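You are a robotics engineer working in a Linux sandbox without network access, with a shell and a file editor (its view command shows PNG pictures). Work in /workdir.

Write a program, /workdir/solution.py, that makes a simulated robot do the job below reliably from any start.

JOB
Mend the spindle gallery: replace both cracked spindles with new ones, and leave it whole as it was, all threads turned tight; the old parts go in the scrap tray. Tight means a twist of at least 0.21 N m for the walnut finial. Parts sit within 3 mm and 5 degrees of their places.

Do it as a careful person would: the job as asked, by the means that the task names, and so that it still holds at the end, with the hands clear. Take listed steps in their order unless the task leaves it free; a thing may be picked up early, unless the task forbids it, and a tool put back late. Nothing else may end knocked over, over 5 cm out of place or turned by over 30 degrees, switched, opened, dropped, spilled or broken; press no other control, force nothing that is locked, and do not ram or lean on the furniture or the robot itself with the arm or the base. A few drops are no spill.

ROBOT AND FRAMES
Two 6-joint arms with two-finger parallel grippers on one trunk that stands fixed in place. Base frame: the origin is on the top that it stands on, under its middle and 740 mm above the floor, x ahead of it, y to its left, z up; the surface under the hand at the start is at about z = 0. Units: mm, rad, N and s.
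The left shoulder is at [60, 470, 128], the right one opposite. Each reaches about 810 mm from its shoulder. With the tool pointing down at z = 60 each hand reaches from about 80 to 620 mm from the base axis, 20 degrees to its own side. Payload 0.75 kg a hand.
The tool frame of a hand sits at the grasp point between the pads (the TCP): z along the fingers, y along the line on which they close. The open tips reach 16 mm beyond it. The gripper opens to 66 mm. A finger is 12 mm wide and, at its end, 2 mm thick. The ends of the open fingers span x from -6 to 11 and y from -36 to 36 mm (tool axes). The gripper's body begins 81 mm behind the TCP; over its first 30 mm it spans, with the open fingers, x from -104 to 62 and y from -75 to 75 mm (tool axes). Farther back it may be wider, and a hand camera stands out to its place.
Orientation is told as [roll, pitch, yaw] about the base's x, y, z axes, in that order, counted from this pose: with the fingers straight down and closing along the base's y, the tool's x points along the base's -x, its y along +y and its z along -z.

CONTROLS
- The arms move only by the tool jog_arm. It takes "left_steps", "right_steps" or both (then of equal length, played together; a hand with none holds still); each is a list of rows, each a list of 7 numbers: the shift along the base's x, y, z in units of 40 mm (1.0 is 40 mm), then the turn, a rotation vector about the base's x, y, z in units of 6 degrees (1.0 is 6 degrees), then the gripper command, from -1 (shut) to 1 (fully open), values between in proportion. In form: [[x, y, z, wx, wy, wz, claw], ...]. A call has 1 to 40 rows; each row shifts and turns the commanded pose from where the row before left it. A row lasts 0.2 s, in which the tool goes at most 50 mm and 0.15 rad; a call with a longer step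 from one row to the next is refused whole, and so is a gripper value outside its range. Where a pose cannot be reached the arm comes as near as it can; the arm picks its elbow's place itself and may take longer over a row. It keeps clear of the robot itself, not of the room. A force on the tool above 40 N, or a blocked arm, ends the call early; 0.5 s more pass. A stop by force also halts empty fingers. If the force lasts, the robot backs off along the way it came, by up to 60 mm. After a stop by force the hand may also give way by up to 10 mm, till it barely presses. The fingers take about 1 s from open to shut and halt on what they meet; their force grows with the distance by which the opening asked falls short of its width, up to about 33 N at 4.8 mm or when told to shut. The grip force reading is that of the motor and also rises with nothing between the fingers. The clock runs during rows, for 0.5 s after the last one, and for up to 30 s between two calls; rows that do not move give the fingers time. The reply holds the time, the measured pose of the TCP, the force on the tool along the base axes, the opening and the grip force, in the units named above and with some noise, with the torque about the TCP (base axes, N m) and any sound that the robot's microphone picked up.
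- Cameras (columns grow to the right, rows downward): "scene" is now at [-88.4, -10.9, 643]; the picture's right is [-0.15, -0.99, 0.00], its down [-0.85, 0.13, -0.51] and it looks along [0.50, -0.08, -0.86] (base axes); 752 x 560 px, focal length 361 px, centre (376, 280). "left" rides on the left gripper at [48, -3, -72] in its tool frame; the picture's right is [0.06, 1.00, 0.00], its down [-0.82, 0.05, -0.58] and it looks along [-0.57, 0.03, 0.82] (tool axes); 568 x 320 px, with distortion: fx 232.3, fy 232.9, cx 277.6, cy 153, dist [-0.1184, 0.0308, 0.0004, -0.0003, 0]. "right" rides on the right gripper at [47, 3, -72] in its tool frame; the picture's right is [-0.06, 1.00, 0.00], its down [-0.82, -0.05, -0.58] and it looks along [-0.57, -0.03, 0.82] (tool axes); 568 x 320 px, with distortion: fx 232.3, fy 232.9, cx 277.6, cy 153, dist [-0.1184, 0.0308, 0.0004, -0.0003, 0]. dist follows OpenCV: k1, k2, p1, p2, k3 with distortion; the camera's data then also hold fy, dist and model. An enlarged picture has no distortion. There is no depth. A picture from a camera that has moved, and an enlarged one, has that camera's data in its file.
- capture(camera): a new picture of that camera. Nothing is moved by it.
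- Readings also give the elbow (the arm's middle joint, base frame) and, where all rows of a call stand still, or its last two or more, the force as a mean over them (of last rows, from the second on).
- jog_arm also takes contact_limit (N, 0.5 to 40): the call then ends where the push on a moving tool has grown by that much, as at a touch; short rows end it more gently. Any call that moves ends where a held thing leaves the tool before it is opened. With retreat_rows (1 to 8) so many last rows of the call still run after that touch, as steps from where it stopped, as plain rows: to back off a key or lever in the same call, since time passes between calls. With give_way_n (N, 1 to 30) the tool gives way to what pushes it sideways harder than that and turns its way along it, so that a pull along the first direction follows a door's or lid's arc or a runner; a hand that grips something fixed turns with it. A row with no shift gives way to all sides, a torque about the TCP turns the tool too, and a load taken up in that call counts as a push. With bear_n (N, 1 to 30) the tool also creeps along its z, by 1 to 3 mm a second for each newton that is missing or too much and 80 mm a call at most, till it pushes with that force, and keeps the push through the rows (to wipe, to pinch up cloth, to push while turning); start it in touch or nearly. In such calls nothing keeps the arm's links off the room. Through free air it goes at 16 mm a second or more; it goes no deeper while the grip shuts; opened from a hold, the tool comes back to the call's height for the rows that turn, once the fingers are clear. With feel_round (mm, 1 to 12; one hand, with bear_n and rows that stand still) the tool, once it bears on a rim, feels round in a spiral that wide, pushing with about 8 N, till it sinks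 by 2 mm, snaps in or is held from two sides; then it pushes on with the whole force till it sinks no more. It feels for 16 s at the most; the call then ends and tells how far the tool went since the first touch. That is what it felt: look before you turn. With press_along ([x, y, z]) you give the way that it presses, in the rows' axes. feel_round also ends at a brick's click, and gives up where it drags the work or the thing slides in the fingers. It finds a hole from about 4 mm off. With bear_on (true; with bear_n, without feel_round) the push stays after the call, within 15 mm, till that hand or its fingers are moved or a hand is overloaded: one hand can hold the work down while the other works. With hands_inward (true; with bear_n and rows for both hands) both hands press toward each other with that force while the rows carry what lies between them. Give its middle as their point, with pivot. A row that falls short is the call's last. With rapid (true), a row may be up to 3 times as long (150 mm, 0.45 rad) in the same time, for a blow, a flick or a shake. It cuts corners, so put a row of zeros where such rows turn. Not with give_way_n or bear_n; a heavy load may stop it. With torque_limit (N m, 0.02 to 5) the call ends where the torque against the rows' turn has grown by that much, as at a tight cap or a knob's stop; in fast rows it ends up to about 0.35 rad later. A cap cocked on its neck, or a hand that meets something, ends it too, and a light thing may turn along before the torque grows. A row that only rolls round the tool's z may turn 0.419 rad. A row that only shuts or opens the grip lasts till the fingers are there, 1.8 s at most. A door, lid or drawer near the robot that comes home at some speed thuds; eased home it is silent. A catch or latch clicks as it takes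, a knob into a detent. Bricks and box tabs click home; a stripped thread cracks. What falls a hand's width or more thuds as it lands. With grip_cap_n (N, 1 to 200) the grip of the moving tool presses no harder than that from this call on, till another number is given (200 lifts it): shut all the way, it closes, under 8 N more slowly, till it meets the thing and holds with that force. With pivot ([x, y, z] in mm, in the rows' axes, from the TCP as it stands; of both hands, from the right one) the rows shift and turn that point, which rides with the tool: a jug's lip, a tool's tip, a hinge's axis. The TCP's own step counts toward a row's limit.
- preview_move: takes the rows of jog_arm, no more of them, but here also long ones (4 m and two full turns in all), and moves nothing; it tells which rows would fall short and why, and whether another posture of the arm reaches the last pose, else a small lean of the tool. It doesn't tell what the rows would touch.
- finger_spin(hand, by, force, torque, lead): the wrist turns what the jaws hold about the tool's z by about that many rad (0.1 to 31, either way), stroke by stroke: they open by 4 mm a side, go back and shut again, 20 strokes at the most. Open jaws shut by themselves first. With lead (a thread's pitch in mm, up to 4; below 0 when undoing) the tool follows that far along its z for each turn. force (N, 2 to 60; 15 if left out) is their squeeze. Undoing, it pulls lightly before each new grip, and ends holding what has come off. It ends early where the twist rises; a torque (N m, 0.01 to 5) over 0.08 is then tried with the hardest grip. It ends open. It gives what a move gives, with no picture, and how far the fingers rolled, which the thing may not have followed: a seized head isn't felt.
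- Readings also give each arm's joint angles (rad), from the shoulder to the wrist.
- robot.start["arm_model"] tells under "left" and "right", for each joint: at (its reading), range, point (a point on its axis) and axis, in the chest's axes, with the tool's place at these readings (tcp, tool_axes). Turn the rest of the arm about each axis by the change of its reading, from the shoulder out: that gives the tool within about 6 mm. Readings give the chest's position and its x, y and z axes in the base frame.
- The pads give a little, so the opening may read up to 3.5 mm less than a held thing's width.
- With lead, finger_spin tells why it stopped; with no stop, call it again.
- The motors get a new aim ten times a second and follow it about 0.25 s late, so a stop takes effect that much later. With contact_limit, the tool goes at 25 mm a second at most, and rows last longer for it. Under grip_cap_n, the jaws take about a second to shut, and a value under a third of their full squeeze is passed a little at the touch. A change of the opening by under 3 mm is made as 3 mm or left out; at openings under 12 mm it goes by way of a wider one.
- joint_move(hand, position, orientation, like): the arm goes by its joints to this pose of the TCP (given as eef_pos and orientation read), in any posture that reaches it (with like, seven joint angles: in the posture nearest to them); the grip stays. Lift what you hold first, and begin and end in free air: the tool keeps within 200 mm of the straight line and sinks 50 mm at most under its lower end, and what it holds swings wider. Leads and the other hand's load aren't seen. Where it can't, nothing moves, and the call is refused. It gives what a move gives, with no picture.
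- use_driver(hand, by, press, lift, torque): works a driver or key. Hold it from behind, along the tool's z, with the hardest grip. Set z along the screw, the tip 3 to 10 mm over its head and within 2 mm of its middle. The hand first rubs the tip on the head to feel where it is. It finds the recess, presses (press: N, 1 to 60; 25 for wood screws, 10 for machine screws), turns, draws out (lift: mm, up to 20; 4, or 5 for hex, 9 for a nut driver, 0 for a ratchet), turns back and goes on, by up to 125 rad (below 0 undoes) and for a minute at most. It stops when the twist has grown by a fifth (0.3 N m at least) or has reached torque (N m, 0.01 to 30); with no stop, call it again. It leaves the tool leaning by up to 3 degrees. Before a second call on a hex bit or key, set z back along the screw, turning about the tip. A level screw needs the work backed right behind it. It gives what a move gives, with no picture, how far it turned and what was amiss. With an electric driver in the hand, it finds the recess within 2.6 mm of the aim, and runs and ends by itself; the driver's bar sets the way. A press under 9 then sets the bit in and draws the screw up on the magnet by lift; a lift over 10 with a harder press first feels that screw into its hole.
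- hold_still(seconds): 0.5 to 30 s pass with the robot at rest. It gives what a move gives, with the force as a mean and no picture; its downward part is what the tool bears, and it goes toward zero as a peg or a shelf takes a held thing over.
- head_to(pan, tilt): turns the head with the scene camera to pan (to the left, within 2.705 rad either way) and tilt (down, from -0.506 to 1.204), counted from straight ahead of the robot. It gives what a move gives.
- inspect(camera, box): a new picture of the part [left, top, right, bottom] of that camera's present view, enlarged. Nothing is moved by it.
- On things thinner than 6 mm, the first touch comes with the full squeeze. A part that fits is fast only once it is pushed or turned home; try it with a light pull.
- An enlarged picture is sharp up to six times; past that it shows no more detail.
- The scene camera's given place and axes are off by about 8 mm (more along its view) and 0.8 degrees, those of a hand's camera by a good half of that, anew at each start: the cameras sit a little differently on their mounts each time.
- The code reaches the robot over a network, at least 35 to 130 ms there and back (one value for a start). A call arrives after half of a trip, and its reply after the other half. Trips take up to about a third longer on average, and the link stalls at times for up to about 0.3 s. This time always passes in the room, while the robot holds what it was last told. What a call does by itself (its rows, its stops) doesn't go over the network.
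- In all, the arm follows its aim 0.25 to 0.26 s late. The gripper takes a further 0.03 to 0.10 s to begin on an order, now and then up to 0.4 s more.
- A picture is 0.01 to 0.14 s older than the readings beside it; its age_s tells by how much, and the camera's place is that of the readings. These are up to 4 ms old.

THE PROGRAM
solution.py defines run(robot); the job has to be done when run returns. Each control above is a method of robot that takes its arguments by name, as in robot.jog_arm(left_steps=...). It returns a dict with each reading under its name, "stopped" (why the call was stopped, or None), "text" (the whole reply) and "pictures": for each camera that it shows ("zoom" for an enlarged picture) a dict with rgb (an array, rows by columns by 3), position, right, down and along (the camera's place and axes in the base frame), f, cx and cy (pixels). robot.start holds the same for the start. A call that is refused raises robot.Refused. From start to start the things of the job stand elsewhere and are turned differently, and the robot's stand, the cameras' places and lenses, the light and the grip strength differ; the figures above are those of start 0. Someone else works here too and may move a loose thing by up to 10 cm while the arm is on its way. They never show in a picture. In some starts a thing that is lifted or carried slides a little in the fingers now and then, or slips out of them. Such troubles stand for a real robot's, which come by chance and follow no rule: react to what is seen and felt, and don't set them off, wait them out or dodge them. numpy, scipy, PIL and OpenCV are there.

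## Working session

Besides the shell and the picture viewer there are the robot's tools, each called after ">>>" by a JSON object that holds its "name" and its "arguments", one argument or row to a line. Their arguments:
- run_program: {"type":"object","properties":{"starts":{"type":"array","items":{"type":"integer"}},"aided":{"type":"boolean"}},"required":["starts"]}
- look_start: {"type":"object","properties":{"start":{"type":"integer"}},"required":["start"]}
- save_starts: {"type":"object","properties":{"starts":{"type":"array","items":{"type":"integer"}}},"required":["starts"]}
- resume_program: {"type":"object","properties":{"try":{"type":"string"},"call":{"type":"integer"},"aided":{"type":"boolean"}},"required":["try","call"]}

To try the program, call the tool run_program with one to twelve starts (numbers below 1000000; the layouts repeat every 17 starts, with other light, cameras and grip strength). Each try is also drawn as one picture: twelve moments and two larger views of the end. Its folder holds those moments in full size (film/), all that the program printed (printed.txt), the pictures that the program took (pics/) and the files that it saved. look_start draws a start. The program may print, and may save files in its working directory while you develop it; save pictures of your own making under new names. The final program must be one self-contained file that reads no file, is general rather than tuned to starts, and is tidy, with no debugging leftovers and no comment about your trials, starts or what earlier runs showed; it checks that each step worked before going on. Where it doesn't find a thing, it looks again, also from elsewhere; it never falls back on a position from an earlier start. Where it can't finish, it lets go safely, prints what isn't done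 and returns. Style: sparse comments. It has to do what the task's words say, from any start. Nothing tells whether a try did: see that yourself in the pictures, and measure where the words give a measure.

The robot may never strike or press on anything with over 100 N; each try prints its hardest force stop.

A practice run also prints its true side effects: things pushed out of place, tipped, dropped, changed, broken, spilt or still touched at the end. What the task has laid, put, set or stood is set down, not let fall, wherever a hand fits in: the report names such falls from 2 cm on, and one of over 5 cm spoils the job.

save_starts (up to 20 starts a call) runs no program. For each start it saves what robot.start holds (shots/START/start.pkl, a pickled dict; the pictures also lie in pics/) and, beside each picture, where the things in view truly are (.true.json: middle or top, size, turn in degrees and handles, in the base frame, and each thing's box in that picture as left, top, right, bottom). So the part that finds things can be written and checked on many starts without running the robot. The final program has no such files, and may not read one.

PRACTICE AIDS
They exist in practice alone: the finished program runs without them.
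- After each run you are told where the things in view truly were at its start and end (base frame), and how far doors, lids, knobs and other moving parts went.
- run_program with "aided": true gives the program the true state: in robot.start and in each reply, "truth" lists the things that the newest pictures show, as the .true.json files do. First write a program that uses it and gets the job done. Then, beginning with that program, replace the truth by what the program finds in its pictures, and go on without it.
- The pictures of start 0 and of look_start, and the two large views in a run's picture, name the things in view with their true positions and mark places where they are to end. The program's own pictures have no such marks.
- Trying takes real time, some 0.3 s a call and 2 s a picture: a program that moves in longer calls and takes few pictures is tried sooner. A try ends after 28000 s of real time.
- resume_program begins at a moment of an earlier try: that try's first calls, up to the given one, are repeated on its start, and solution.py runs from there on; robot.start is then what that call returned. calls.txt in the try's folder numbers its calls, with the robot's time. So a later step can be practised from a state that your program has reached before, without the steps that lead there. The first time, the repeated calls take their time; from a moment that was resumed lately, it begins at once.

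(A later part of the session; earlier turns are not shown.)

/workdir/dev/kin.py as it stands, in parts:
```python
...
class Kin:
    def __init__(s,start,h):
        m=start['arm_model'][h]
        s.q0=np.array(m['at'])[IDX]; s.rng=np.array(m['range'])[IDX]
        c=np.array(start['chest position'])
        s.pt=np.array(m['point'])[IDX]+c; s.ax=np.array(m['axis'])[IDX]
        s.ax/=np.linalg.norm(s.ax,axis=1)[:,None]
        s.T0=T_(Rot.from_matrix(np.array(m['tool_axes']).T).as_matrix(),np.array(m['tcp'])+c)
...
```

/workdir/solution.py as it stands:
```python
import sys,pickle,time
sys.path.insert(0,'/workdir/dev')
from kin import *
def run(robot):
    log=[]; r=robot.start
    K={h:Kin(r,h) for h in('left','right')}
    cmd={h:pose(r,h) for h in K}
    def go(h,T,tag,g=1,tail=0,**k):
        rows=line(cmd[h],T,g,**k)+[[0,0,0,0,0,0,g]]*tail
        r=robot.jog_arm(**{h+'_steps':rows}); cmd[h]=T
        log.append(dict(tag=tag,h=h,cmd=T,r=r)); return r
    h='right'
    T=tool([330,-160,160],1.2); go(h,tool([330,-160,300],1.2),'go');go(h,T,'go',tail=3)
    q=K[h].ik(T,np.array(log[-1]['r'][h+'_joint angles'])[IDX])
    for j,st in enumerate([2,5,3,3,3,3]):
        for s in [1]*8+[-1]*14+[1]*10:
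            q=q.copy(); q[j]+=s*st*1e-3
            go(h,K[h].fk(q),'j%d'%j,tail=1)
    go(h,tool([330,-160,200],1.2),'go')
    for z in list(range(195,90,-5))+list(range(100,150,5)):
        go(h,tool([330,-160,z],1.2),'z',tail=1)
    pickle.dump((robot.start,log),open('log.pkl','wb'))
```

```bash
mkdir -p /workdir/src && cd /workdir && cat > src/a_geom.py <<'EOF'
"""Mend the spindle gallery: swap both cracked spindles, refit the handrail, tighten the finial."""
import cv2
import numpy as np
from scipy.ndimage import map_coordinates
from scipy.spatial.transform import Rotation

DEG = np.pi / 180
UP = np.array([0.0, 0.0, 1.0])


class Trouble(Exception):
    """A step could not be done."""


# ---------------------------------------------------------------- poses

def turn(v):
    return cv2.Rodrigues(np.asarray(v, float))[0]


def rotvec(R):
    return Rotation.from_matrix(R).as_rotvec()


def pose(p=(0, 0, 0), R=None, yaw=0.0):
    T = np.eye(4)
    T[:3, :3] = turn(UP * yaw) if R is None else R
    T[:3, 3] = p
    return T


def inv(T):
    return pose(-T[:3, :3].T @ T[:3, 3], T[:3, :3].T)


def apply(T, p):
    return np.asarray(p, float) @ T[:3, :3].T + T[:3, 3]


def shifted(T, d):
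    return pose(T[:3, 3] + d, T[:3, :3])


def yaw_of(T):
    return np.arctan2(T[1, 0], T[0, 0])


def tilt_of(T):
    return np.arccos(min(1.0, abs(T[2, 2])))


def wrap(a, period=2 * np.pi):
    return (a + period / 2) % period - period / 2


def unit(v):
    return v / (np.linalg.norm(v, axis=-1, keepdims=True) + 1e-12)


def heading(a):
    return np.array([np.cos(a), np.sin(a), 0.0])


def tool_pose(p, yaw, lean=0.0):
    """Fingers down; a positive lean swings the tips away from the camera's side."""
    return pose(p, turn(UP * yaw) @ turn([0, -lean, 0]) @ np.diag([-1.0, 1, -1]))


# ---------------------------------------------------------------- shapes

class Box:
    def __init__(self, centre, size, foot_edges=True):
        self.c, self.h, self.foot_edges = np.array(centre, float), np.array(size, float) / 2, foot_edges

    def edges(self, eye, step):
        """Points, tangents and outward directions of the edges that face the eye."""
        out = []
        e = eye - self.c
        for k, i, j in ((0, 1, 2), (1, 0, 2), (2, 0, 1)):
            n = max(2, int(2 * self.h[k] / step))
            for si in (-1, 1):
                for sj in (-1, 1):
                    front = si * e[i] > self.h[i], sj * e[j] > self.h[j]
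                    if not any(front) or (j == 2 and sj < 0 and not self.foot_edges):
                        continue
                    P, D, N = np.zeros((3, n, 3))
                    P[:, k] = ((np.arange(n) + 0.5) / n * 2 - 1) * (self.h[k] - 1)
                    P[:, i], P[:, j], D[:, k] = si * self.h[i], sj * self.h[j], 1
                    if not all(front):
                        N[:, i], N[:, j] = si, sj
                    out.append((P + self.c, D, N))
        return out

    def hides(self, P, eye):
        d = eye - P
        d = np.where(np.abs(d) < 1e-9, 1e-9, d)
        a, b = (self.c - self.h + 0.1 - P) / d, (self.c + self.h - 0.1 - P) / d
        return np.maximum(np.minimum(a, b).max(1), 0) < np.minimum(np.maximum(a, b).min(1), 1)


class Turned:
    """A solid of revolution about z; the profile is (radius, height), rising."""

    def __init__(self, profile, at=(0, 0, 0)):
        self.rz, self.c = np.array(profile, float), np.array(at, float)

    def edges(self, eye, step):
        e = eye - self.c
        rho, phi = np.hypot(e[0], e[1]), np.arctan2(e[1], e[0])
        rz = np.vstack([[0, self.rz[0, 1]], self.rz, [0, self.rz[-1, 1]]])
        seg = np.diff(rz, axis=0)
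        nrm = unit(np.c_[seg[:, 1], -seg[:, 0]])
        out = []
        for k in range(1, len(seg)):
            r, z = rz[k]
            a, b = nrm[k - 1], nrm[k]
            th = np.linspace(0, 2 * np.pi, max(12, int(2 * np.pi * r / step * 1.5)), endpoint=False)
            fa, fb = (m[0] * (rho * np.cos(th - phi) - r) + m[1] * (e[2] - z) > 0 for m in (a, b))
            convex = a[0] * b[1] - a[1] * b[0] > 0
            rim = (fa != fb) & convex
            keep = rim | (fa & fb & convex & (a @ b < 0.5))
            c, s, m = np.cos(th[keep]), np.sin(th[keep]), unit(a + b)
            out.append((np.c_[r * c, r * s, z + 0 * c] + self.c, np.c_[-s, c, 0 * c],
                        np.c_[m[0] * c, m[0] * s, m[1] + 0 * c] * rim[keep, None]))
            if k < len(seg) - 1 and b[0] * rho > 1e-6:
                cos = (b[0] * r - b[1] * (e[2] - z)) / (b[0] * rho)
                n = int(np.hypot(*seg[k]) / step * 1.5 + 0.5)
                if abs(cos) < 1 and n:
                    q = rz[k] + np.outer((np.arange(n) + 0.5) / n, seg[k])
                    for t in (phi + np.arccos(cos), phi - np.arccos(cos)):
                        M = np.array([heading(t), UP])
                        out.append((q @ M + self.c, np.tile(unit(seg[k]) @ M, (n, 1)), np.tile(b @ M, (n, 1))))
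        return out

    def hides(self, P, eye):
        p, d = P - self.c, eye - P
        (z0, z1), big = self.rz[[0, -1], 1], self.rz[:, 0].max()
        a, b = (d[:, :2] ** 2).sum(1) + 1e-9, (p[:, :2] * d[:, :2]).sum(1)
        disc = b * b - a * ((p[:, :2] ** 2).sum(1) - big ** 2)
        root = np.sqrt(np.maximum(disc, 0))
        dz = np.where(np.abs(d[:, 2]) < 1e-9, 1e-9, d[:, 2])
        ta, tb = (z0 + 0.1 - p[:, 2]) / dz, (z1 - 0.1 - p[:, 2]) / dz
        lo = np.maximum.reduce([(-b - root) / a, np.minimum(ta, tb), 0 * a])
        hi = np.minimum.reduce([(-b + root) / a, np.maximum(ta, tb), 0 * a + 1])
        hit = (disc > 0) & (lo < hi)
        t = lo[hit, None] + (hi - lo)[hit, None] * np.linspace(0, 1, 40)
        q = p[hit, None] + t[..., None] * d[hit, None]
        hit[hit] = (np.hypot(q[..., 0], q[..., 1]) < np.interp(q[..., 2], self.rz[:, 1], self.rz[:, 0]) - 0.2).any(1)
        return hit


class Hole:
    """The mouth of a hole in a face that looks up."""

    def __init__(self, radius, at):
        self.r, self.c = radius, np.array(at, float)

    def edges(self, eye, step):
        if eye[2] <= self.c[2]:
            return []
        th = np.linspace(0, 2 * np.pi, max(12, int(9 * self.r / step)), endpoint=False)
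        c, s = np.cos(th), np.sin(th)
        return [(np.c_[c, s, 0 * c] * self.r + self.c, np.c_[-s, c, 0 * c], np.zeros((len(c), 3)))]

    def hides(self, P, eye):
        return np.zeros(len(P), bool)
EOF
cat > src/b_vision.py <<'EOF'


# ---------------------------------------------------------------- pictures

class Node:
    """A frame that may ride on another one and may carry shapes."""

    def __init__(self, name, T=None, shapes=(), parent=None):
        self.name, self.shapes, self.parent = name, list(shapes), parent
        self.T = np.eye(4) if T is None else T

    @property
    def world(self):
        return self.T if self.parent is None else self.parent.world @ self.T

    @property
    def at(self):
        return self.world[:3, 3].copy()

    def chain(self):
        return [self] + (self.parent.chain() if self.parent else [])

    def attach(self, parent, world=None):
        world = self.world if world is None else world
        self.parent, self.T = parent, world if parent is None else inv(parent.world) @ world


def camera_pose(pic):
    axes = np.array([pic["right"], pic["down"], pic["along"]]).T
    return pose(pic["position"], Rotation.from_matrix(axes).as_matrix())


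class View:
    """A picture, with the node of the camera that took it."""

    def __init__(self, pic, camera):
        self.camera, self.rgb = camera, np.asarray(pic["rgb"])
        self.f = np.array([pic["f"], pic.get("fy", pic["f"])])
        self.c = np.array([pic["cx"], pic["cy"]]) - 0.5
        self.dist = np.array(pic.get("dist", np.zeros(5)), float)
        self.size = np.array(self.rgb.shape[1::-1])
        r, g, b = cv2.split(cv2.GaussianBlur(self.rgb.astype(np.float32), (0, 0), 0.7))
        self.grey = (r + g + b) / 3
        self.planes = np.dstack([self.grey, 1.2 * (r - b), 1.5 * (r - g)])
        self.warm = (r - b) / (r + g + b + 24)
        self.red = (r - g) / (r + g + b + 24)
        self.blind = np.zeros(self.grey.shape, bool)
        self._relief = {}

    def pixel(self, Q):
        """Pixels of points given in the camera's axes."""
        xy = Q[..., :2] / np.maximum(Q[..., 2:], 1.0)
        if self.dist.any():
            k1, k2, p1, p2, k3 = self.dist
            x, y = xy[..., 0], xy[..., 1]
            r2 = np.minimum(x * x + y * y, 4.0)
            k = 1 + r2 * (k1 + r2 * (k2 + r2 * k3))
            xy = np.stack([x * k + 2 * p1 * x * y + p2 * (r2 + 2 * x * x),
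                           y * k + p1 * (r2 + 2 * y * y) + 2 * p2 * x * y], -1)
        return xy * self.f + self.c

    def project(self, P):
        return self.pixel(apply(inv(self.camera.world), P))

    def on_plane(self, uv, z):
        K = np.array([[self.f[0], 0, self.c[0]], [0, self.f[1], self.c[1]], [0, 0, 1]])
        xy = cv2.undistortPoints(np.array(uv, float).reshape(-1, 1, 2), K, self.dist)[:, 0]
        C = self.camera.world
        d = np.c_[xy, np.ones(len(xy))] @ C[:3, :3].T
        return C[:3, 3] + d * ((z - C[2, 3]) / d[:, 2:])

    def sees(self, uv, margin=2):
        ok = ((uv >= margin) & (uv <= self.size - 1 - margin)).all(-1)
        u, v = np.moveaxis(np.clip(uv, 0, self.size - 1).round().astype(int), -1, 0)
        return ok & ~self.blind[v, u]

    @staticmethod
    def read(img, uv):
        if uv.ndim == 2:
            return View.read(img, uv[:, None])[:, 0]
        uv = uv.astype(np.float32)
        return cv2.remap(img, uv[..., 0], uv[..., 1], cv2.INTER_LINEAR, borderMode=cv2.BORDER_REPLICATE)

    def relief(self, blur):
        """Edge strength, 0 to 1, for eight edge directions, spread over blur pixels."""
        if blur not in self._relief:
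            scale = 1 / (cv2.GaussianBlur(self.grey, (0, 0), 2) + 25)[..., None]
            gx, gy = (cv2.Sobel(self.planes, cv2.CV_32F, *o, scale=0.125) * scale for o in ((1, 0), (0, 1)))
            xx, xy, yy = (gx * gx).sum(2), (gx * gy).sum(2), (gy * gy).sum(2)
            size, angle = np.sqrt(xx + yy), 0.5 * np.arctan2(2 * xy, xx - yy)
            size = size ** 2 / (size ** 2 + 0.08 ** 2) * ~self.blind
            disc = cv2.getStructuringElement(cv2.MORPH_ELLIPSE, (2 * int(blur / 2) + 1,) * 2)
            self._relief[blur] = np.array([
                cv2.GaussianBlur(cv2.dilate((size * np.cos(angle - k * np.pi / 8) ** 12).astype(np.float32), disc),
                                 (0, 0), 0.6 * blur) for k in range(8)])
        return self._relief[blur]


def hidden(P, eye, things):
    out = np.zeros(len(P), bool)
    for thing in things:
        back = inv(thing.world)
        local, e = apply(back, P), apply(back, eye)
        for shape in thing.shapes:
            out |= shape.hides(local, e)
    return out


class Outline:
    """The visible edge points of some things in one view."""

    def __init__(self, view, things, blockers=(), spacing=5.0):
        self.view, self.things = view, things
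        eye = view.camera.at
        parts = [(np.zeros((0, 3)),) * 3 + (np.zeros(0, int),)]
        for k, thing in enumerate(things):
            e = apply(inv(thing.world), eye)
            for shape in thing.shapes:
                step = np.clip(spacing * np.linalg.norm(e - shape.c) / view.f[0], 1.0, 12)
                parts += [(P, D, N, np.full(len(P), k)) for P, D, N in shape.edges(e, step)]
        self.P, self.D, self.N, self.owner = (np.concatenate(a) for a in zip(*parts))
        W = self.placed(self.P)
        self.keep(view.sees(view.project(W)) & (apply(inv(view.camera.world), W)[:, 2] > 20))
        self.keep(~hidden(self.placed(self.P), eye, list(things) + [b for b in blockers if b not in things]))
        uv = view.project(self.placed(self.P))
        along = view.project(self.placed(self.P + 0.1 * self.D)) - uv
        self.normal = unit(along)[:, ::-1] * [1, -1]
        out = ((view.project(self.placed(self.P + 0.1 * self.N)) - uv) * self.normal).sum(1)
        self.normal[out < 0] *= -1

    def keep(self, mask):
        self.P, self.D, self.N, self.owner = self.P[mask], self.D[mask], self.N[mask], self.owner[mask]

    def placed(self, P):
        W = np.zeros_like(P)
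        for k, thing in enumerate(self.things):
            W[self.owner == k] = apply(thing.world, P[self.owner == k])
        return W

    def jacobian(self, free):
        """Change of each point's pixel place with the six small motions of each free node."""
        W = self.placed(self.P)
        uv = self.view.project(W)
        G = np.stack([(self.view.project(W + 0.01 * e) - uv) / 0.01 for e in np.eye(3)], -1)
        J = np.zeros((len(W), 2, 6 * len(free)))
        for i, node in enumerate(free):
            sign = np.array([node in t.chain() for t in self.things], float)[self.owner]
            sign = sign - (node in self.view.camera.chain())
            J[..., 6 * i:6 * i + 3] = G * sign[:, None, None]
            J[..., 6 * i + 3:6 * i + 6] = np.cross((W - node.at)[:, None], G) * sign[:, None, None]
        return uv, J

    def search(self, uv, reach):
        """Offset along the normal to the likeliest edge, and how clear that edge is."""
        if not len(uv):
            return np.zeros(0), np.zeros(0)
        s = np.arange(-np.ceil(2 * reach + 3), np.ceil(2 * reach + 3) + 0.1, 0.5)
        line = uv[:, None] + s[:, None] * self.normal[:, None]
        side = self.normal[:, None, ::-1] * [1, -1]
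        prof = sum(View.read(self.view.planes, line + k * side) for k in (-1.5, 0, 1.5)) / 3
        level = cv2.blur(np.ascontiguousarray(prof[..., 0]), (13, 1))[:, 1:-1] + 25
        raw = np.linalg.norm(prof[:, 2:] - prof[:, :-2], axis=2)
        g = raw / level * self.view.sees(line[:, 1:-1], 1)
        peak = (raw[:, 1:-1] > raw[:, :-2]) & (raw[:, 1:-1] >= raw[:, 2:])
        clear = g[:, 1:-1] ** 2 / (g[:, 1:-1] ** 2 + 0.06 ** 2) * peak
        k = (clear * np.exp(-0.5 * (s[2:-2] / (reach + 0.5)) ** 2)).argmax(1)
        n = np.arange(len(uv))
        a, b, c = raw[n, k], raw[n, k + 1], raw[n, k + 2]
        return s[k + 2] + 0.25 * np.clip((a - c) / np.minimum(a - 2 * b + c, -1e-6), -1, 1), clear[n, k]


def nudge(free, x):
    moved = [pose(n.at + d[:3], turn(d[3:]) @ n.world[:3, :3]) for n, d in zip(free, x.reshape(-1, 6))]
    local = [T if n.parent is None else inv(n.parent.world) @ T for n, T in zip(free, moved)]
    for n, T in zip(free, local):
        n.T = T


def spread(shift, tilt=0.0, yaw=0.0, height=None):
    """Covariance of a node's pose: mm and degrees."""
    s = np.array([shift, shift, shift if height is None else height, tilt * DEG, tilt * DEG, yaw * DEG])
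    return np.diag(s ** 2)


def flat(shift, yaw=0.0):
    return spread(shift, 0, yaw, 0)


class Fit:
    """Moves the free nodes, each within its covariance, till the things' edges lie on the pictures' edges."""

    def __init__(self, views, things, free, blockers=(), coarse=True):
        self.views, self.things, self.blockers, self.free = views, things, blockers, list(free)
        n = 6 * len(free)
        self.root = np.zeros((n, n))
        for i, cov in enumerate(free.values()):
            w, v = np.linalg.eigh(cov)
            self.root[6 * i:6 * i + 6, 6 * i:6 * i + 6] = v * np.sqrt(np.maximum(w, 0))
        self.z = np.zeros(n)
        if coarse:
            self.seek()
        self.refine()

    def outlines(self, spacing):
        return [Outline(v, self.things, self.blockers, spacing) for v in self.views]

    def step(self, dz):
        self.z = self.z + dz
        nudge(self.free, self.root @ dz)

    def seek(self):
        rng = np.random.default_rng(0)
        cov = np.eye(len(self.z)) * 1.2
        for _ in range(7):
            lines = [(o,) + o.jacobian(self.free) for o in self.outlines(9.0) if len(o.P)]
            if not lines:
                return
            Z = rng.multivariate_normal(0 * self.z, cov, 700, method="eigh")
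            score, count, widest = 0.0, 0, 0.0
            for o, uv, J in lines:
                moves = np.einsum("pij,sj->spi", J @ self.root, Z, optimize=True)
                width = np.sqrt(np.median(((moves * o.normal).sum(2) ** 2).mean(0)))
                widest = max(widest, width)
                maps = o.view.relief(2 ** int(np.clip(np.log2(0.4 * width + 1e-6) + 0.5, 0, 4)))
                k = np.round(np.arctan2(o.normal[:, 1], o.normal[:, 0]) * 8 / np.pi).astype(int) % 8
                q = uv + moves
                u, v = np.moveaxis(np.clip(q, 0, o.view.size - 1).round().astype(int), -1, 0)
                score, count = score + np.where(o.view.sees(q), maps[k, v, u], 0.15).sum(1), count + len(uv)
            if widest < 1.5:
                return
            best = Z[np.argsort(0.002 * ((Z + self.z) ** 2).sum(1) - score / count)[:35]]
            self.step(best[:12].mean(0))
            cov = 0.85 * np.cov(best.T) + 0.1 * cov

    def refine(self):
        for reach in (4.0, 2.5, 1.5, 1.0):
            lines = self.outlines(5.0)
            for _ in range(2):
                rows = [(np.zeros((0, len(self.z))), np.zeros(0), np.zeros(0), np.zeros(0, int))]
                for o in lines:
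                    uv, J = o.jacobian(self.free)
                    rows.append(((J * o.normal[..., None]).sum(1) @ self.root, *o.search(uv, reach), o.owner))
                A, r, clear, owner = (np.concatenate(a) for a in zip(*rows))
                dz = 0 * self.z
                for _ in range(4):
                    w = clear / (1 + ((r - A @ dz) / (0.6 * reach)) ** 2) ** 2 / 1.5 ** 2
                    H = (A.T * w) @ A + np.eye(len(dz))
                    dz = np.linalg.solve(H, (A.T * w) @ r - self.z)
                self.step(dz)
        self.cov = self.root @ np.linalg.inv(H) @ self.root.T
        self.hits = (np.abs(r - A @ dz) < 1.2) & (clear > 0.25)
        self.owner = owner

    def support(self, *things):
        """Number of the things' edge points that were found, and their share of those expected."""
        mine = np.isin(self.owner, [self.things.index(t) for t in things or self.things])
        return int(self.hits[mine].sum()), float(self.hits[mine].sum() / max(1, mine.sum()))

    def covariance(self, node):
        i = 6 * self.free.index(node)
        return self.cov[i:i + 6, i:i + 6]
EOF
cat > src/a2_parts.py <<'EOF'


# ---------------------------------------------------------------- the parts (mm)

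SLOTS = (-126.0, -84.0, -42.0, 42.0, 84.0, 126.0)
BASE_TOP, RAIL_SEAT, RAIL_TOP, STUD_TOP, HOLDER_TOP = 30.0, 126.0, 144.0, 154.0, 22.0
TENON, SPINDLE_LENGTH = 10.0, 116.0
HOLDER_SLOTS = [(x, y) for x in (-69.0, -23.0, 23.0, 69.0) for y in (-25.0, 25.0)]

BASE = [Box((0, 0, 19), (300, 44, 22), False), Box((-105, 0, 4), (26, 96, 8), False),
        Box((105, 0, 4), (26, 96, 8), False), Box((0, 0, 78), (22, 22, 96), False),
        Turned([(4, RAIL_SEAT), (4, STUD_TOP)])] + [Hole(5.5, (x, 0, BASE_TOP)) for x in SLOTS]
RAIL = [Box((0, 0, 9), (300, 32, 18)), Hole(5, (0, 0, 18))]
SPINDLE = [Turned([(3.5, 0), (5, 2), (5, 10), (9.5, 10.01), (9.5, 20), (7, 22), (9, 26), (6.5, 32), (9.5, 50), (9.5, 60),
                   (6.5, 84), (9, 90), (7, 94), (9.5, 96), (9.5, 105.99), (5, 106), (5, 114), (3.5, 116)])]
FINIAL = [Turned([(12, 0), (12, 3), (10, 5), (16.5, 12), (16.5, 22), (13, 29), (6, 33)])]
HOLDER = [Box((0, 0, 11), (184, 96, 22), False)] + [Hole(5.5, (x, y, HOLDER_TOP)) for x, y in HOLDER_SLOTS]
EOF
cat > dev/lib.py <<'EOF'
import sys,glob,json,pickle,time
import numpy as np
from PIL import Image
np.set_printoptions(precision=2,suppress=True,linewidth=200)
def source():
    order=['a_geom','a2_parts','b_vision','c_arm','d_find','e_job']
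    import os
    return ''.join(open(f'/workdir/src/{n}.py').read() for n in order if os.path.exists(f'/workdir/src/{n}.py'))
open('/tmp/core.py','w').write(source()); sys.path.insert(0,'/tmp')
from core import *
def loadpic(f):
    p=json.load(open(f.replace('.png','.json'))); p['rgb']=np.array(Image.open(f).convert('RGB')); return p
def draw(view,things,blockers=(),scale=2,gain=1.0,spacing=4,hits=True):
    im=np.clip(255*(view.rgb/255.)**(1/gain),0,255).astype(np.uint8)
    im=cv2.resize(im,None,fx=scale,fy=scale,interpolation=cv2.INTER_CUBIC)
    o=Outline(view,things,blockers,spacing); uv=view.project(o.placed(o.P)); r,c=o.search(uv,1.0)
    for p,a,b in zip(uv,r,c):
        cv2.circle(im,tuple((((p+.5)*scale-.5)*16).round().astype(int)),int(10*max(1,scale/1.5)),(0,255,0) if abs(a)<1.2 and b>.25 else (0,120,255),-1,cv2.LINE_AA,4)
    return im
def sheet(ims,out,cols=2):
    h=max(i.shape[0] for i in ims);w=max(i.shape[1] for i in ims);rows=(len(ims)+cols-1)//cols
    W=np.zeros((h*rows,w*cols,3),np.uint8)
    for k,i in enumerate(ims): W[k//cols*h:k//cols*h+i.shape[0],k%cols*w:k%cols*w+i.shape[1]]=i
    Image.fromarray(W).save(out)
EOF
cat > dev/t1.py <<'EOF'
from lib import *
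pics=[loadpic(f'/workdir/runs/003_start4/pics/{k:03d}_zoom.png') for k in (7,8,9,10)]
cam=Node('cam',camera_pose(pics[0]))
views=[View(p,cam) for p in pics]
base=Node('base',pose([196,45,0],yaw=-78*DEG),BASE)
rail=Node('rail',pose([0,0,126]),RAIL,base); fin=Node('fin',pose([0,0,144]),FINIAL,base)
sp=[Node('s',pose([x,0,20]),SPINDLE,base) for x in SLOTS]
hold=Node('holder',pose([212,333,0],yaw=8*DEG),HOLDER)
new=[Node('n',pose([-69,y,12]),SPINDLE,hold) for y in(-25,25)]
allt=[base,rail,fin,hold]+sp+new
t=time.time()
f=Fit(views[:2],[rail,hold],{cam:spread(10,1,1),base:flat(.5,.5),hold:flat(.5,.5)},allt)
print(time.time()-t,f.support(),cam.at-pics[0]['position'],base.at,hold.at)
sheet([draw(v,allt,scale=1.25,gain=1.3) for v in views],'/workdir/pics/a.png')
EOF
cd dev && python3 t1.py
```

```text
2.2032594680786133 (847, 1.0) [-2.03 -0.05 -5.98] [196.04  44.71   0.  ] [211.97 333.29   0.  ]
```

View /workdir/pics/a.png

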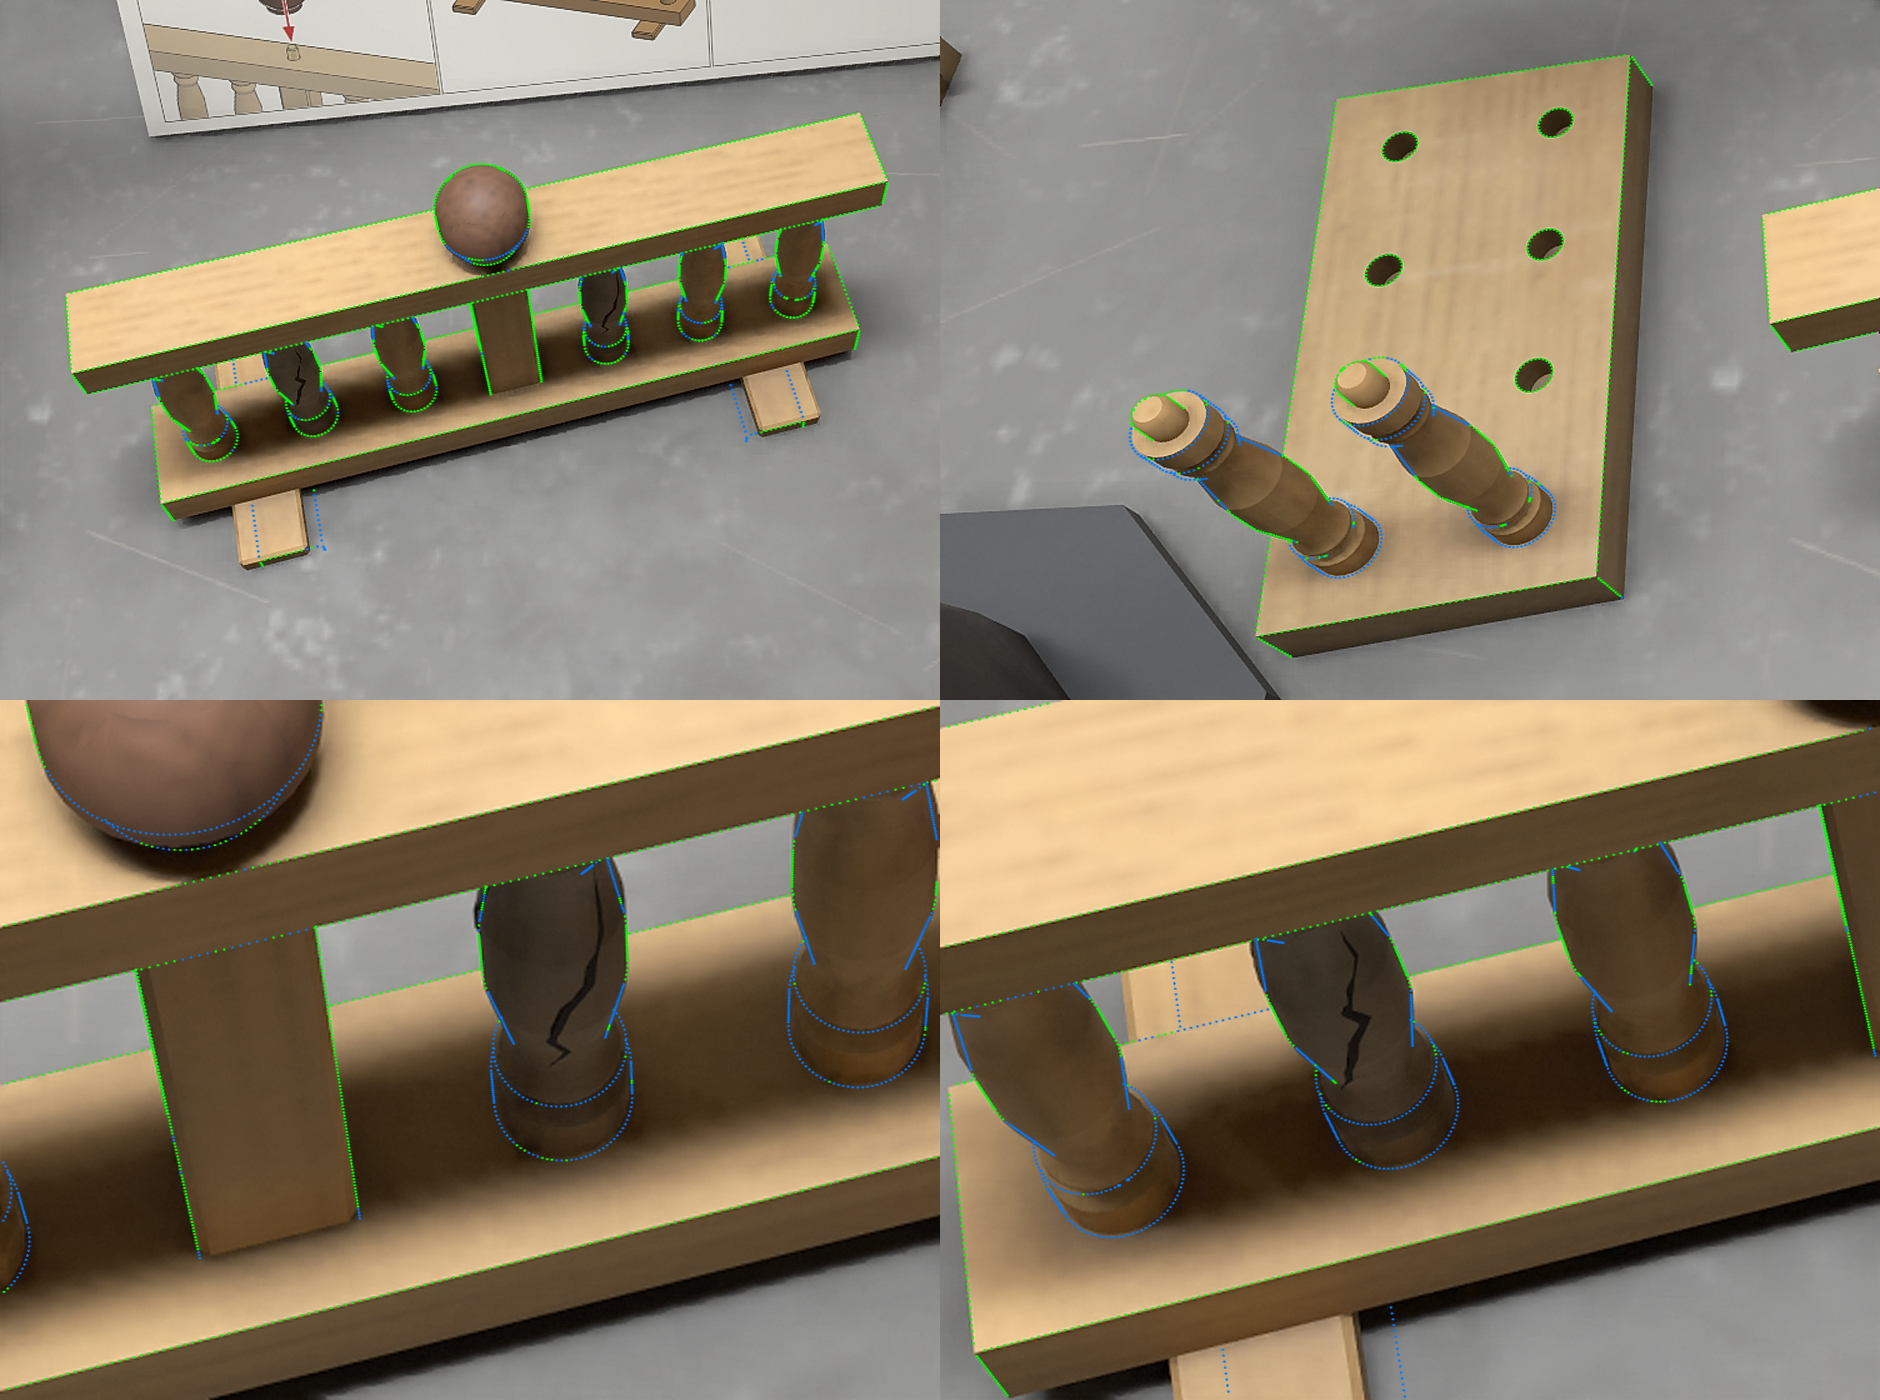

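```bash
cd /workdir && cat > src/c_arm.py <<'EOF'


# ---------------------------------------------------------------- arms

JOINTS = [0, 1, 3, 4, 5, 6]
OPEN_WIDTH = 66.0
BACK_OFF = np.array([10, 8, 10, 14, 16, 16]) * 1e-3


class Arm:
    """One arm. Its poses are true ones: the readings, plus joint errors that the cameras measure.

    Each joint trails its command by centre +- band, according to the way it last moved; both are tracked.
    """

    def __init__(self, robot, side):
        self.robot, self.side = robot, side
        start = robot.start
        model, chest = start["arm_model"][side], np.array(start["chest position"], float)
        self.q0, self.limits = np.array(model["at"])[JOINTS], np.array(model["range"])[JOINTS]
        self.points, self.axes = np.array(model["point"])[JOINTS] + chest, unit(np.array(model["axis"])[JOINTS])
        self.tool0 = pose(model["tcp"] + chest, Rotation.from_matrix(np.array(model["tool_axes"]).T).as_matrix())
        self.shoulder = self.points[1]
        self.error = np.zeros(6)
        self.error_cov = np.diag((np.array([1.2, 1.5, 2.0, 2.5, 2.5, 2.5]) * DEG) ** 2)
        self.lag = np.array([[0, 3], [-9, 16], [-12, 5], [-2, 3], [7, 5], [0, 3]]) * 1e-3
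        self.lag_cov = np.array([np.diag([4.0, 0.3 * b * 1e3]) ** 2 * 1e-6 for b in self.lag[:, 1]])
        self.way = np.zeros(6)
        self.claw = 1.0
        self.hand = Node(side + " hand")
        self.q = self.q0
        self.take(start)
        self.command = self.read
        self.lens = inv(self.read) @ camera_pose(start["pictures"][side])
        self.camera = Node(side + " camera", self.lens.copy(), parent=self.hand)

    def forward(self, q, jacobian=False):
        T, axes, points = np.eye(4), [], []
        for a, p, d in zip(self.axes, self.points, q - self.q0):
            axes.append(T[:3, :3] @ a)
            points.append(apply(T, p))
            R = turn(a * d)
            T = T @ pose(p - R @ p, R)
        T = T @ self.tool0
        if jacobian:
            return T, np.vstack([np.cross(axes, T[:3, 3] - points).T, np.transpose(axes)])
        return T

    def inverse(self, T, q=None):
        if q is None:
            d = T[:3, 3] - 200 * T[:3, 2] - self.shoulder
            q = np.array([wrap(np.arctan2(d[1], d[0])) * self.axes[0, 2], 0.3, 1.3, 0, 1.6, 0])
            q[5] = self.q0[5] + (self.forward(q, True)[1][3:, 5] @ rotvec(T[:3, :3] @ self.forward(q)[:3, :3].T))
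            q[5] -= self.q0[5]
        for _ in range(40):
            F, J = self.forward(q, True)
            e = np.r_[T[:3, 3] - F[:3, 3], 200 * rotvec(T[:3, :3] @ F[:3, :3].T)]
            if np.abs(e).max() < 0.005:
                break
            J[3:] *= 200
            d = np.linalg.solve(J.T @ J + 4 * np.eye(6), J.T @ e)
            q = q + d * min(1, 0.4 / np.abs(d).max())
        return q

    def margin(self, T):
        """How far the nearest joint is from its limit at this pose; negative if out of reach."""
        q = self.inverse(T)
        if np.linalg.norm(self.forward(q)[:3, 3] - T[:3, 3]) > 1:
            return -1.0
        q = q - self.error
        return min((q - self.limits[:, 0]).min(), (self.limits[:, 1] - q).min(), q[2] - 0.25)

    def take(self, reply):
        s = self.side
        R = Rotation.from_euler("xyz", reply[s + "_orientation"]).as_matrix() @ np.diag([-1.0, 1, -1])
        self.read = pose(reply[s + "_eef_pos"], R)
        q = self.inverse(self.read, np.array(reply[s + "_joint angles"])[JOINTS])
        moved = np.abs(q - self.q)
        self.error_cov = self.error_cov + np.diag(0.02 ** 2 * (moved + moved[1:3].sum()) + 0.002 ** 2)
        self.q, self.width = q, reply[s + "_width"]
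        self.force = np.array(reply.get(s + "_mean force", reply[s + "_force"]))
        self.hand.T = self.forward(self.q + self.error)

    def uncertainty(self):
        J = self.forward(self.q + self.error, True)[1]
        return J @ self.error_cov @ J.T

    def learn(self, cov):
        """Adopt the hand's pose as a fit has left it."""
        self.error = self.inverse(self.hand.T, self.q + self.error) - self.q
        back = np.linalg.inv(self.forward(self.q + self.error, True)[1])
        self.error_cov = back @ cov @ back.T

    def resync(self):
        """After a call that moved the command by itself."""
        self.way[:] = 0
        self.command = self.forward(self.q + self.lag[:, 0])
        self.lag_cov[:, 0, 0] += self.lag[:, 1] ** 2

    def rows_to(self, T):
        d, w = T[:3, 3] - self.command[:3, 3], rotvec(T[:3, :3] @ self.command[:3, :3].T)
        n = int(max(1, np.ceil(np.linalg.norm(d) / 48), np.ceil(np.linalg.norm(w) / 0.145)))
        self.command = T
        return [[*(d / n / 40), *(w / n / (6 * DEG)), self.claw]] * n

    def jog(self, rows, **options):
        for i in range(0, len(rows), 40):
            reply = self.robot.jog_arm(**{self.side + "_steps": rows[i:i + 40]}, **options)
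            self.take(reply)
            if reply["stopped"]:
                self.resync()
                break
        self.reply = reply
        return reply["stopped"]

    def play(self, path, free=True, **options):
        """Run through these joint readings, leading each joint by its lag."""
        rows, last, travel, before = [], self.q.copy(), np.zeros(6), self.q
        for q in path:
            going = np.abs(q - last) > 0.0015
            way = np.where(going, np.sign(q - last), self.way)
            travel = np.where(way == self.way, travel, 0) + np.abs(q - last) * going
            self.way, last = way, np.where(going, q, last)
            aim = q + self.lag[:, 0] + self.way * self.lag[:, 1]
            rows += self.rows_to(self.forward(aim))
        stopped = self.jog(rows + [[0] * 6 + [self.claw]] * 2, **options)
        self.lag_cov[:, 0, 0] += (0.5 * self.lag[:, 1]) ** 2 * (0.2 + 4 * np.abs(self.q - before)[1:3].sum())
        self.lag_cov[:, 1, 1] += (0.2 * self.lag[:, 1]) ** 2 * np.abs(self.q - before)[1:3].sum()
        if free and not stopped:
            for j in np.flatnonzero(travel > 0.005):
                h, P = np.array([1, self.way[j]]), self.lag_cov[j]
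                gain = P @ h / (h @ P @ h + 0.0012 ** 2)
                self.lag[j] += gain * (aim[j] - self.q[j] - h @ self.lag[j])
                self.lag_cov[j] = P - np.outer(gain, h @ P)
            self.lag[:, 1] = np.clip(self.lag[:, 1], 0.001, 0.03)
        return stopped

    def line(self, A, B, q, step, last_step=3.0):
        """Joint readings along a straight line, slowing down at its end."""
        d = B[:3, 3] - A[:3, 3]
        w = rotvec(B[:3, :3] @ A[:3, :3].T)
        length = max(np.linalg.norm(d), 300 * np.linalg.norm(w), 1e-6)
        left, size = [0.0], min(step, last_step)
        while left[-1] + 1.3 * size < length:
            left.append(left[-1] + size)
            size = min(step, size * 1.7)
        path = []
        for s in 1 - np.array(left[::-1]) / length:
            q = self.inverse(pose(A[:3, 3] + s * d, turn(s * w) @ A[:3, :3]), q + self.error) - self.error
            path.append(q)
        return path

    def move(self, *goals, step=30.0, free=True, **options):
        path, A = [self.q], self.hand.T
        for B in goals:
            path += self.line(A, B, path[-1], step, 3.0 if B is goals[-1] else step / 2)
            A = B
        return self.play(path[1:], free, **options)

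    def swing(self, T):
        """Straight in joint space for the wrist's roll, so that it never winds the wrong way round."""
        goal = self.inverse(T) - self.error
        goal[5] = wrap(goal[5])
        A = self.hand.T
        n = int(max(2, np.ceil(np.abs(goal - self.q).max() / 0.09), np.linalg.norm(T[:3, 3] - A[:3, 3]) / 30))
        s = np.r_[np.arange(1, n) / n, 1 - 0.45 / n, 1 - 0.15 / n, 1]
        path = []
        for k in s:
            q = self.q + k * (goal - self.q)
            F = self.forward(q + self.error)
            F[:3, 3] = A[:3, 3] + k * (T[:3, 3] - A[:3, 3])
            path.append(self.inverse(F, q + self.error) - self.error)
        return self.play(path)

    def approach(self, T, depth=0.0, rise=8.0, **options):
        """Come down on T with every joint sliding, and go on by depth. This repeats to a fraction of a millimetre."""
        top = shifted(T, UP * rise)
        q_top = self.inverse(top, self.q + self.error) - self.error
        path = self.line(top, shifted(T, -UP * depth), q_top, 3.0, 2.0)
        way = np.where(path[-1] - q_top < -0.003, -1, 1)
        way[[0, 3, 5]] = 1
        lead = [q_top - way * BACK_OFF * k for k in (1, 1, 0.6, 0.25, 0)]
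        return self.play(lead + path, free=depth == 0, **options)

    def grip(self, width, rows=1, **options):
        """Ask for this opening; 0 shuts."""
        self.claw = float(np.clip(2 * width / OPEN_WIDTH - 1, -1, 1))
        self.jog([[0] * 6 + [self.claw]] * (rows + 1), **options)
        return self.width
EOF
cat > dev/mk.py <<'EOF'
import sys
sys.path.insert(0,'/workdir/dev')
from lib import source
open('/workdir/solution.py','w').write(source()+(open(sys.argv[1]).read() if len(sys.argv)>1 else ''))
EOF
cat > dev/x1.py <<'EOF'

def run(robot):
    import pickle
    np.set_printoptions(precision=1,suppress=True,linewidth=200)
    L,R=Arm(robot,'left'),Arm(robot,'right'); log=[]
    def pic(a,tag,box=None):
        c=a.side if a else 'scene'
        r=robot.capture(camera=c) if box is None else robot.inspect(camera=c,box=box)
        log.append(dict(tag=tag,cam=c,pic=list(r['pictures'].values())[0],q=a and a.q,read=a and a.read,width=a and a.width,way=a and a.way.copy(),truth=r.get('truth')))
    def go(a,T,n=2):
        a.swing(T); print(a.side,'swing',a.hand.at-T[:3,3],rotvec(a.hand.T[:3,:3]@T[:3,:3].T)*1e3,a.reply['stopped'])
        for i in range(n):
            a.approach(T); print('   appr',a.hand.at-T[:3,3],rotvec(a.hand.T[:3,:3]@T[:3,:3].T)*1e3,a.lag.T.ravel()*1e3)
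    go(R,tool_pose([300,-350,300],0.5)); go(L,tool_pose([250,350,300],-0.5))
    pic(None,'scene',[250,170,450,350]); pic(None,'scene',[160,230,290,350]);pic(None,'scene',[430,190,560,290])
    for w in (66,50,33,19,0):
        R.grip(w,2); L.grip(w,2); print(w,R.width,L.width)
        for a in (R,L):
            pic(a,'finger',[170,40,390,164])
            if a is R: pic(a,'fingerfull')
    R.grip(66);L.grip(66)
    c=np.array([258,-34,0.]); u=heading(-51*DEG)
    for p,y,l in ((c+u*60+UP*260,129,0),(c+UP*260,129,0),(c+UP*260,39,0),(c+[0,-60,260],80,0),(c+[0,-60,260],80,20),(c+[0,-60,260],80,-15),(c+[80,-130,240],120,0),(c+[-80,-130,240],60,0),(c+[-80,-130,130],60,20)):
        go(R,tool_pose(p,y*DEG,l*DEG),1); pic(R,'view')
    go(R,tool_pose(c+[-60,-90,185],60*DEG,50*DEG),1); pic(R,'view'); pic(R,'finial',[200,70,370,166])
    R.move(tool_pose(c+[-60,-150,260],60*DEG,20*DEG))
    go(R,tool_pose([300,-350,300],0.5),0)
    for p,y,l in (([205,230,240],-60,0),([205,230,240],-90,0),([260,230,240],-90,0),([250,100,260],-60,0),([258,-20,260],-51,0),([258,-20,260],-141,0),([250,100,260],-90,15),([200,250,240],-60,20)):
        go(L,tool_pose(p,y*DEG,l*DEG),1); pic(L,'view')
    go(L,tool_pose([300,300,220],-120*DEG,10*DEG),0)
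    go(L,tool_pose([290,300,130],-130*DEG,40*DEG),1); pic(L,'view'); pic(L,'spindle',[130,50,430,220]); pic(L,'spindle',[190,60,380,167])
    pickle.dump((robot.start,log),open('log.pkl','wb'))
EOF
python3 dev/mk.py dev/x1.py
```

```text
(no output)
```

>>> {"name": "run_program", "arguments": {
  "starts": [0],
  "aided": true
}}

```text
start 0: the program ran to its end; ended at 158 s after 99 calls; force stops 0; side effects: none; picture: runs/008_start0/film.png
truly, at the start (base frame, mm): oak rail base middle [258.0, -34.0, 77.0], turned -51.0 degrees; oak spindle middle [178.0, 64.0, 78.0], turned -51.0 degrees; oak spindle middle [205.0, 232.0, 70.0], turned -90.0 degrees; oak spindle middle [231.0, -1.0, 78.0], turned -51.0 degrees; oak spindle middle [205.0, 182.0, 70.0], turned -90.0 degrees; oak spindle middle [311.0, -99.0, 78.0], turned -51.0 degrees; oak spindle middle [337.0, -131.0, 78.0], turned -51.0 degrees; oak handrail middle [258.0, -34.0, 135.0], turned -51.0 degrees; walnut finial middle [258.0, -34.0, 161.0], turned -51.0 degrees; cracked spindle middle [205.0, 31.0, 78.0], turned -51.0 degrees; cracked spindle middle [284.0, -66.0, 78.0], turned -51.0 degrees; scrap tray top [319.0, -339.0, 4.0], turned -102.0 degrees; spindle holder middle [274.0, 207.0, 11.0], turned -90.0 degrees; leaflet middle [571.0, 58.0, 133.0], turned -106.0 degrees; scrap tray middle [319.0, -339.0, 15.0], turned -102.0 degrees
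truly, at the end (base frame, mm): oak rail base middle [258.0, -34.0, 77.0], turned -51.0 degrees; oak spindle middle [178.0, 64.0, 78.0], turned -51.0 degrees; oak spindle middle [205.0, 232.0, 70.0], turned -90.0 degrees; oak spindle middle [231.0, -1.0, 78.0], turned -51.0 degrees; oak spindle middle [205.0, 182.0, 70.0], turned -90.0 degrees; oak spindle middle [311.0, -99.0, 78.0], turned -51.0 degrees; oak spindle middle [337.0, -131.0, 78.0], turned -51.0 degrees; oak handrail middle [258.0, -34.0, 135.0], turned -51.0 degrees; walnut finial middle [258.0, -34.0, 161.0], turned -51.0 degrees; cracked spindle middle [205.0, 31.0, 78.0], turned -51.0 degrees; cracked spindle middle [284.0, -66.0, 78.0], turned -51.0 degrees; scrap tray top [319.0, -339.0, 4.0], turned -102.0 degrees; spindle holder middle [274.0, 207.0, 11.0], turned -90.0 degrees; walnut brace middle [295.0, 575.0, 18.0], turned -90.0 degrees; scrap tray middle [319.0, -339.0, 15.0], turned -102.0 degrees; walnut brace middle [333.0, 575.0, 18.0], turned -90.0 degrees
.5   6.4   1.2  17.2   1.7   2.2   1.1   2.6]
right swing [ 0.8  0.9 -3.8] [ -3.7  -2.3 -13.5] None
   appr [0.4 2.2 0.2] [0.1 1.9 3.2] [  7.3 -22.3  21.7 -20.7 -24.4  -3.1   1.2  21.8   7.4   2.    3.9   1.2]
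right swing [-1.7 -2.9  2.7] [-7.8  3.5  6.6] None
   appr [ 0.3 -1.  -0.5] [-8.6  0.8  4.6] [  7.4 -20.1  25.3 -16.6 -41.4   2.2   1.1  21.6   7.5   2.5   4.6   1.9]
right swing [-1.7 -1.3  2.9] [ 32.1 -10.4   4.9] None
   appr [ 0.4  1.  -5.1] [-15.6   0.9  -1.1] [  5.4  -1.6   3.7 -13.  -17.1   2.    1.   15.8   6.7   2.6   3.7   1.9]
right swing [-1.1 -1.4  3.1] [10.2  3.9 11.9] None
   appr [-0.4 -0.2 -0.2] [-2.6  3.7  5.5] [  8.8  11.3   0.3 -25.3 -19.4  25.7   1.2  13.9   6.5   5.3   3.8   3. ]
right swing [-4.5  1.7  0.9] [ 1.3  9.7 22.5] None
   appr [-1.   0.8 -1.9] [-1.8 -7.8  8.6] [  7.2  11.2  -0.9 -64.5 -10.6  65.3   1.   12.5   6.6   7.5   3.6   4.4]
right swing [ 3.  -2.2 -0.3] [ -6.2  -3.3 -22. ] None
left swing [-1.9  1.5 -2.5] [11.1  8.7 -1.8] None
   appr [-1.9 -0.5 -2.7] [ 5.3  0.8 -3.8] [ 16.3  -0.8  11.7 -16.3 -20.2  13.5   1.   14.2   6.7   3.3   4.2   1.3]
left swing [-2.3 -0.9 -1.5] [ 9.  14.  -2.1] None
   appr [-1.6 -1.  -1.7] [ 9.  12.  -2.1] [ 14.5  -9.4  14.7 -19.2 -25.2  12.9   1.6  14.1   6.4   2.8   4.3   1.4]
left swing [-0.9 -0.3  0.2] [ 2.   3.  -5.2] None
   appr [-0.8 -1.3  0.2] [ 2.   5.  -0.2] [ 12.7 -14.7  19.6 -20.9 -31.8  13.1   1.5  14.1   7.4   2.7   4.4   1. ]
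left swing [-0.3  0.4  0.2] [ -8.6 -13.1   2.2] None
   appr [ 0.8 -2.5 -4.3] [0.7 2.7 4.2] [ 10.3  -8.1   2.9 -22.7 -11.2   9.5   1.3  18.    7.6   2.7   4.2   1. ]
left swing [ -7.1  18.5 -14.2] [ -2.6 -11.1   5.1] None
   appr [ -7.9  18.3 -20.2] [ 5.8 -5.6  5.1] [  6.8  -2.9 -22.7 -16.   10.8   5.2   1.2  18.1   1.    2.9   1.    1. ]
left swing [ -7.8  19.4 -12.1] [30.5 13.3  9.1] None
   appr [-8.4 27.  -8.5] [59.3 15.8  0.6] [  7.6 -14.8  88.3 -11.7 -22.1   3.7   1.2  17.7   7.7   3.   10.8   2.7]
left swing [-3.7 18.5  3.5] [ 39.9 -22.2  10.3] None
   appr [-1.6  1.   2.2] [-0.2 -5.8  6.3] [  1.6  25.6  51.9  31.9 -51.1  -9.4   1.   13.5   6.2   4.7  12.    2.1]
left swing [ 1.   3.4 10.4] [ 13.1 -18.5  13.4] None
   appr [-3.4  0.5 -0.5] [3.  2.9 2.9] [-11.3  30.4  78.5  60.8 -91.6 -38.6   1.   13.4   7.2   3.   13.4   1. ]
left swing [-0.5  2.5 -0.5] [-78.2  31.4   8. ] None
left swing [-6.2 10.8 -0.5] [ 5.1 14.4 57.7] None
   appr [ 4.1  4.7 -1.7] [-7.8  9.2 33. ] [ 42.2  65.4  15.8  -7.7 -77.7 -13.1   4.8  17.7   7.4   1.   13.6   3.2]
```

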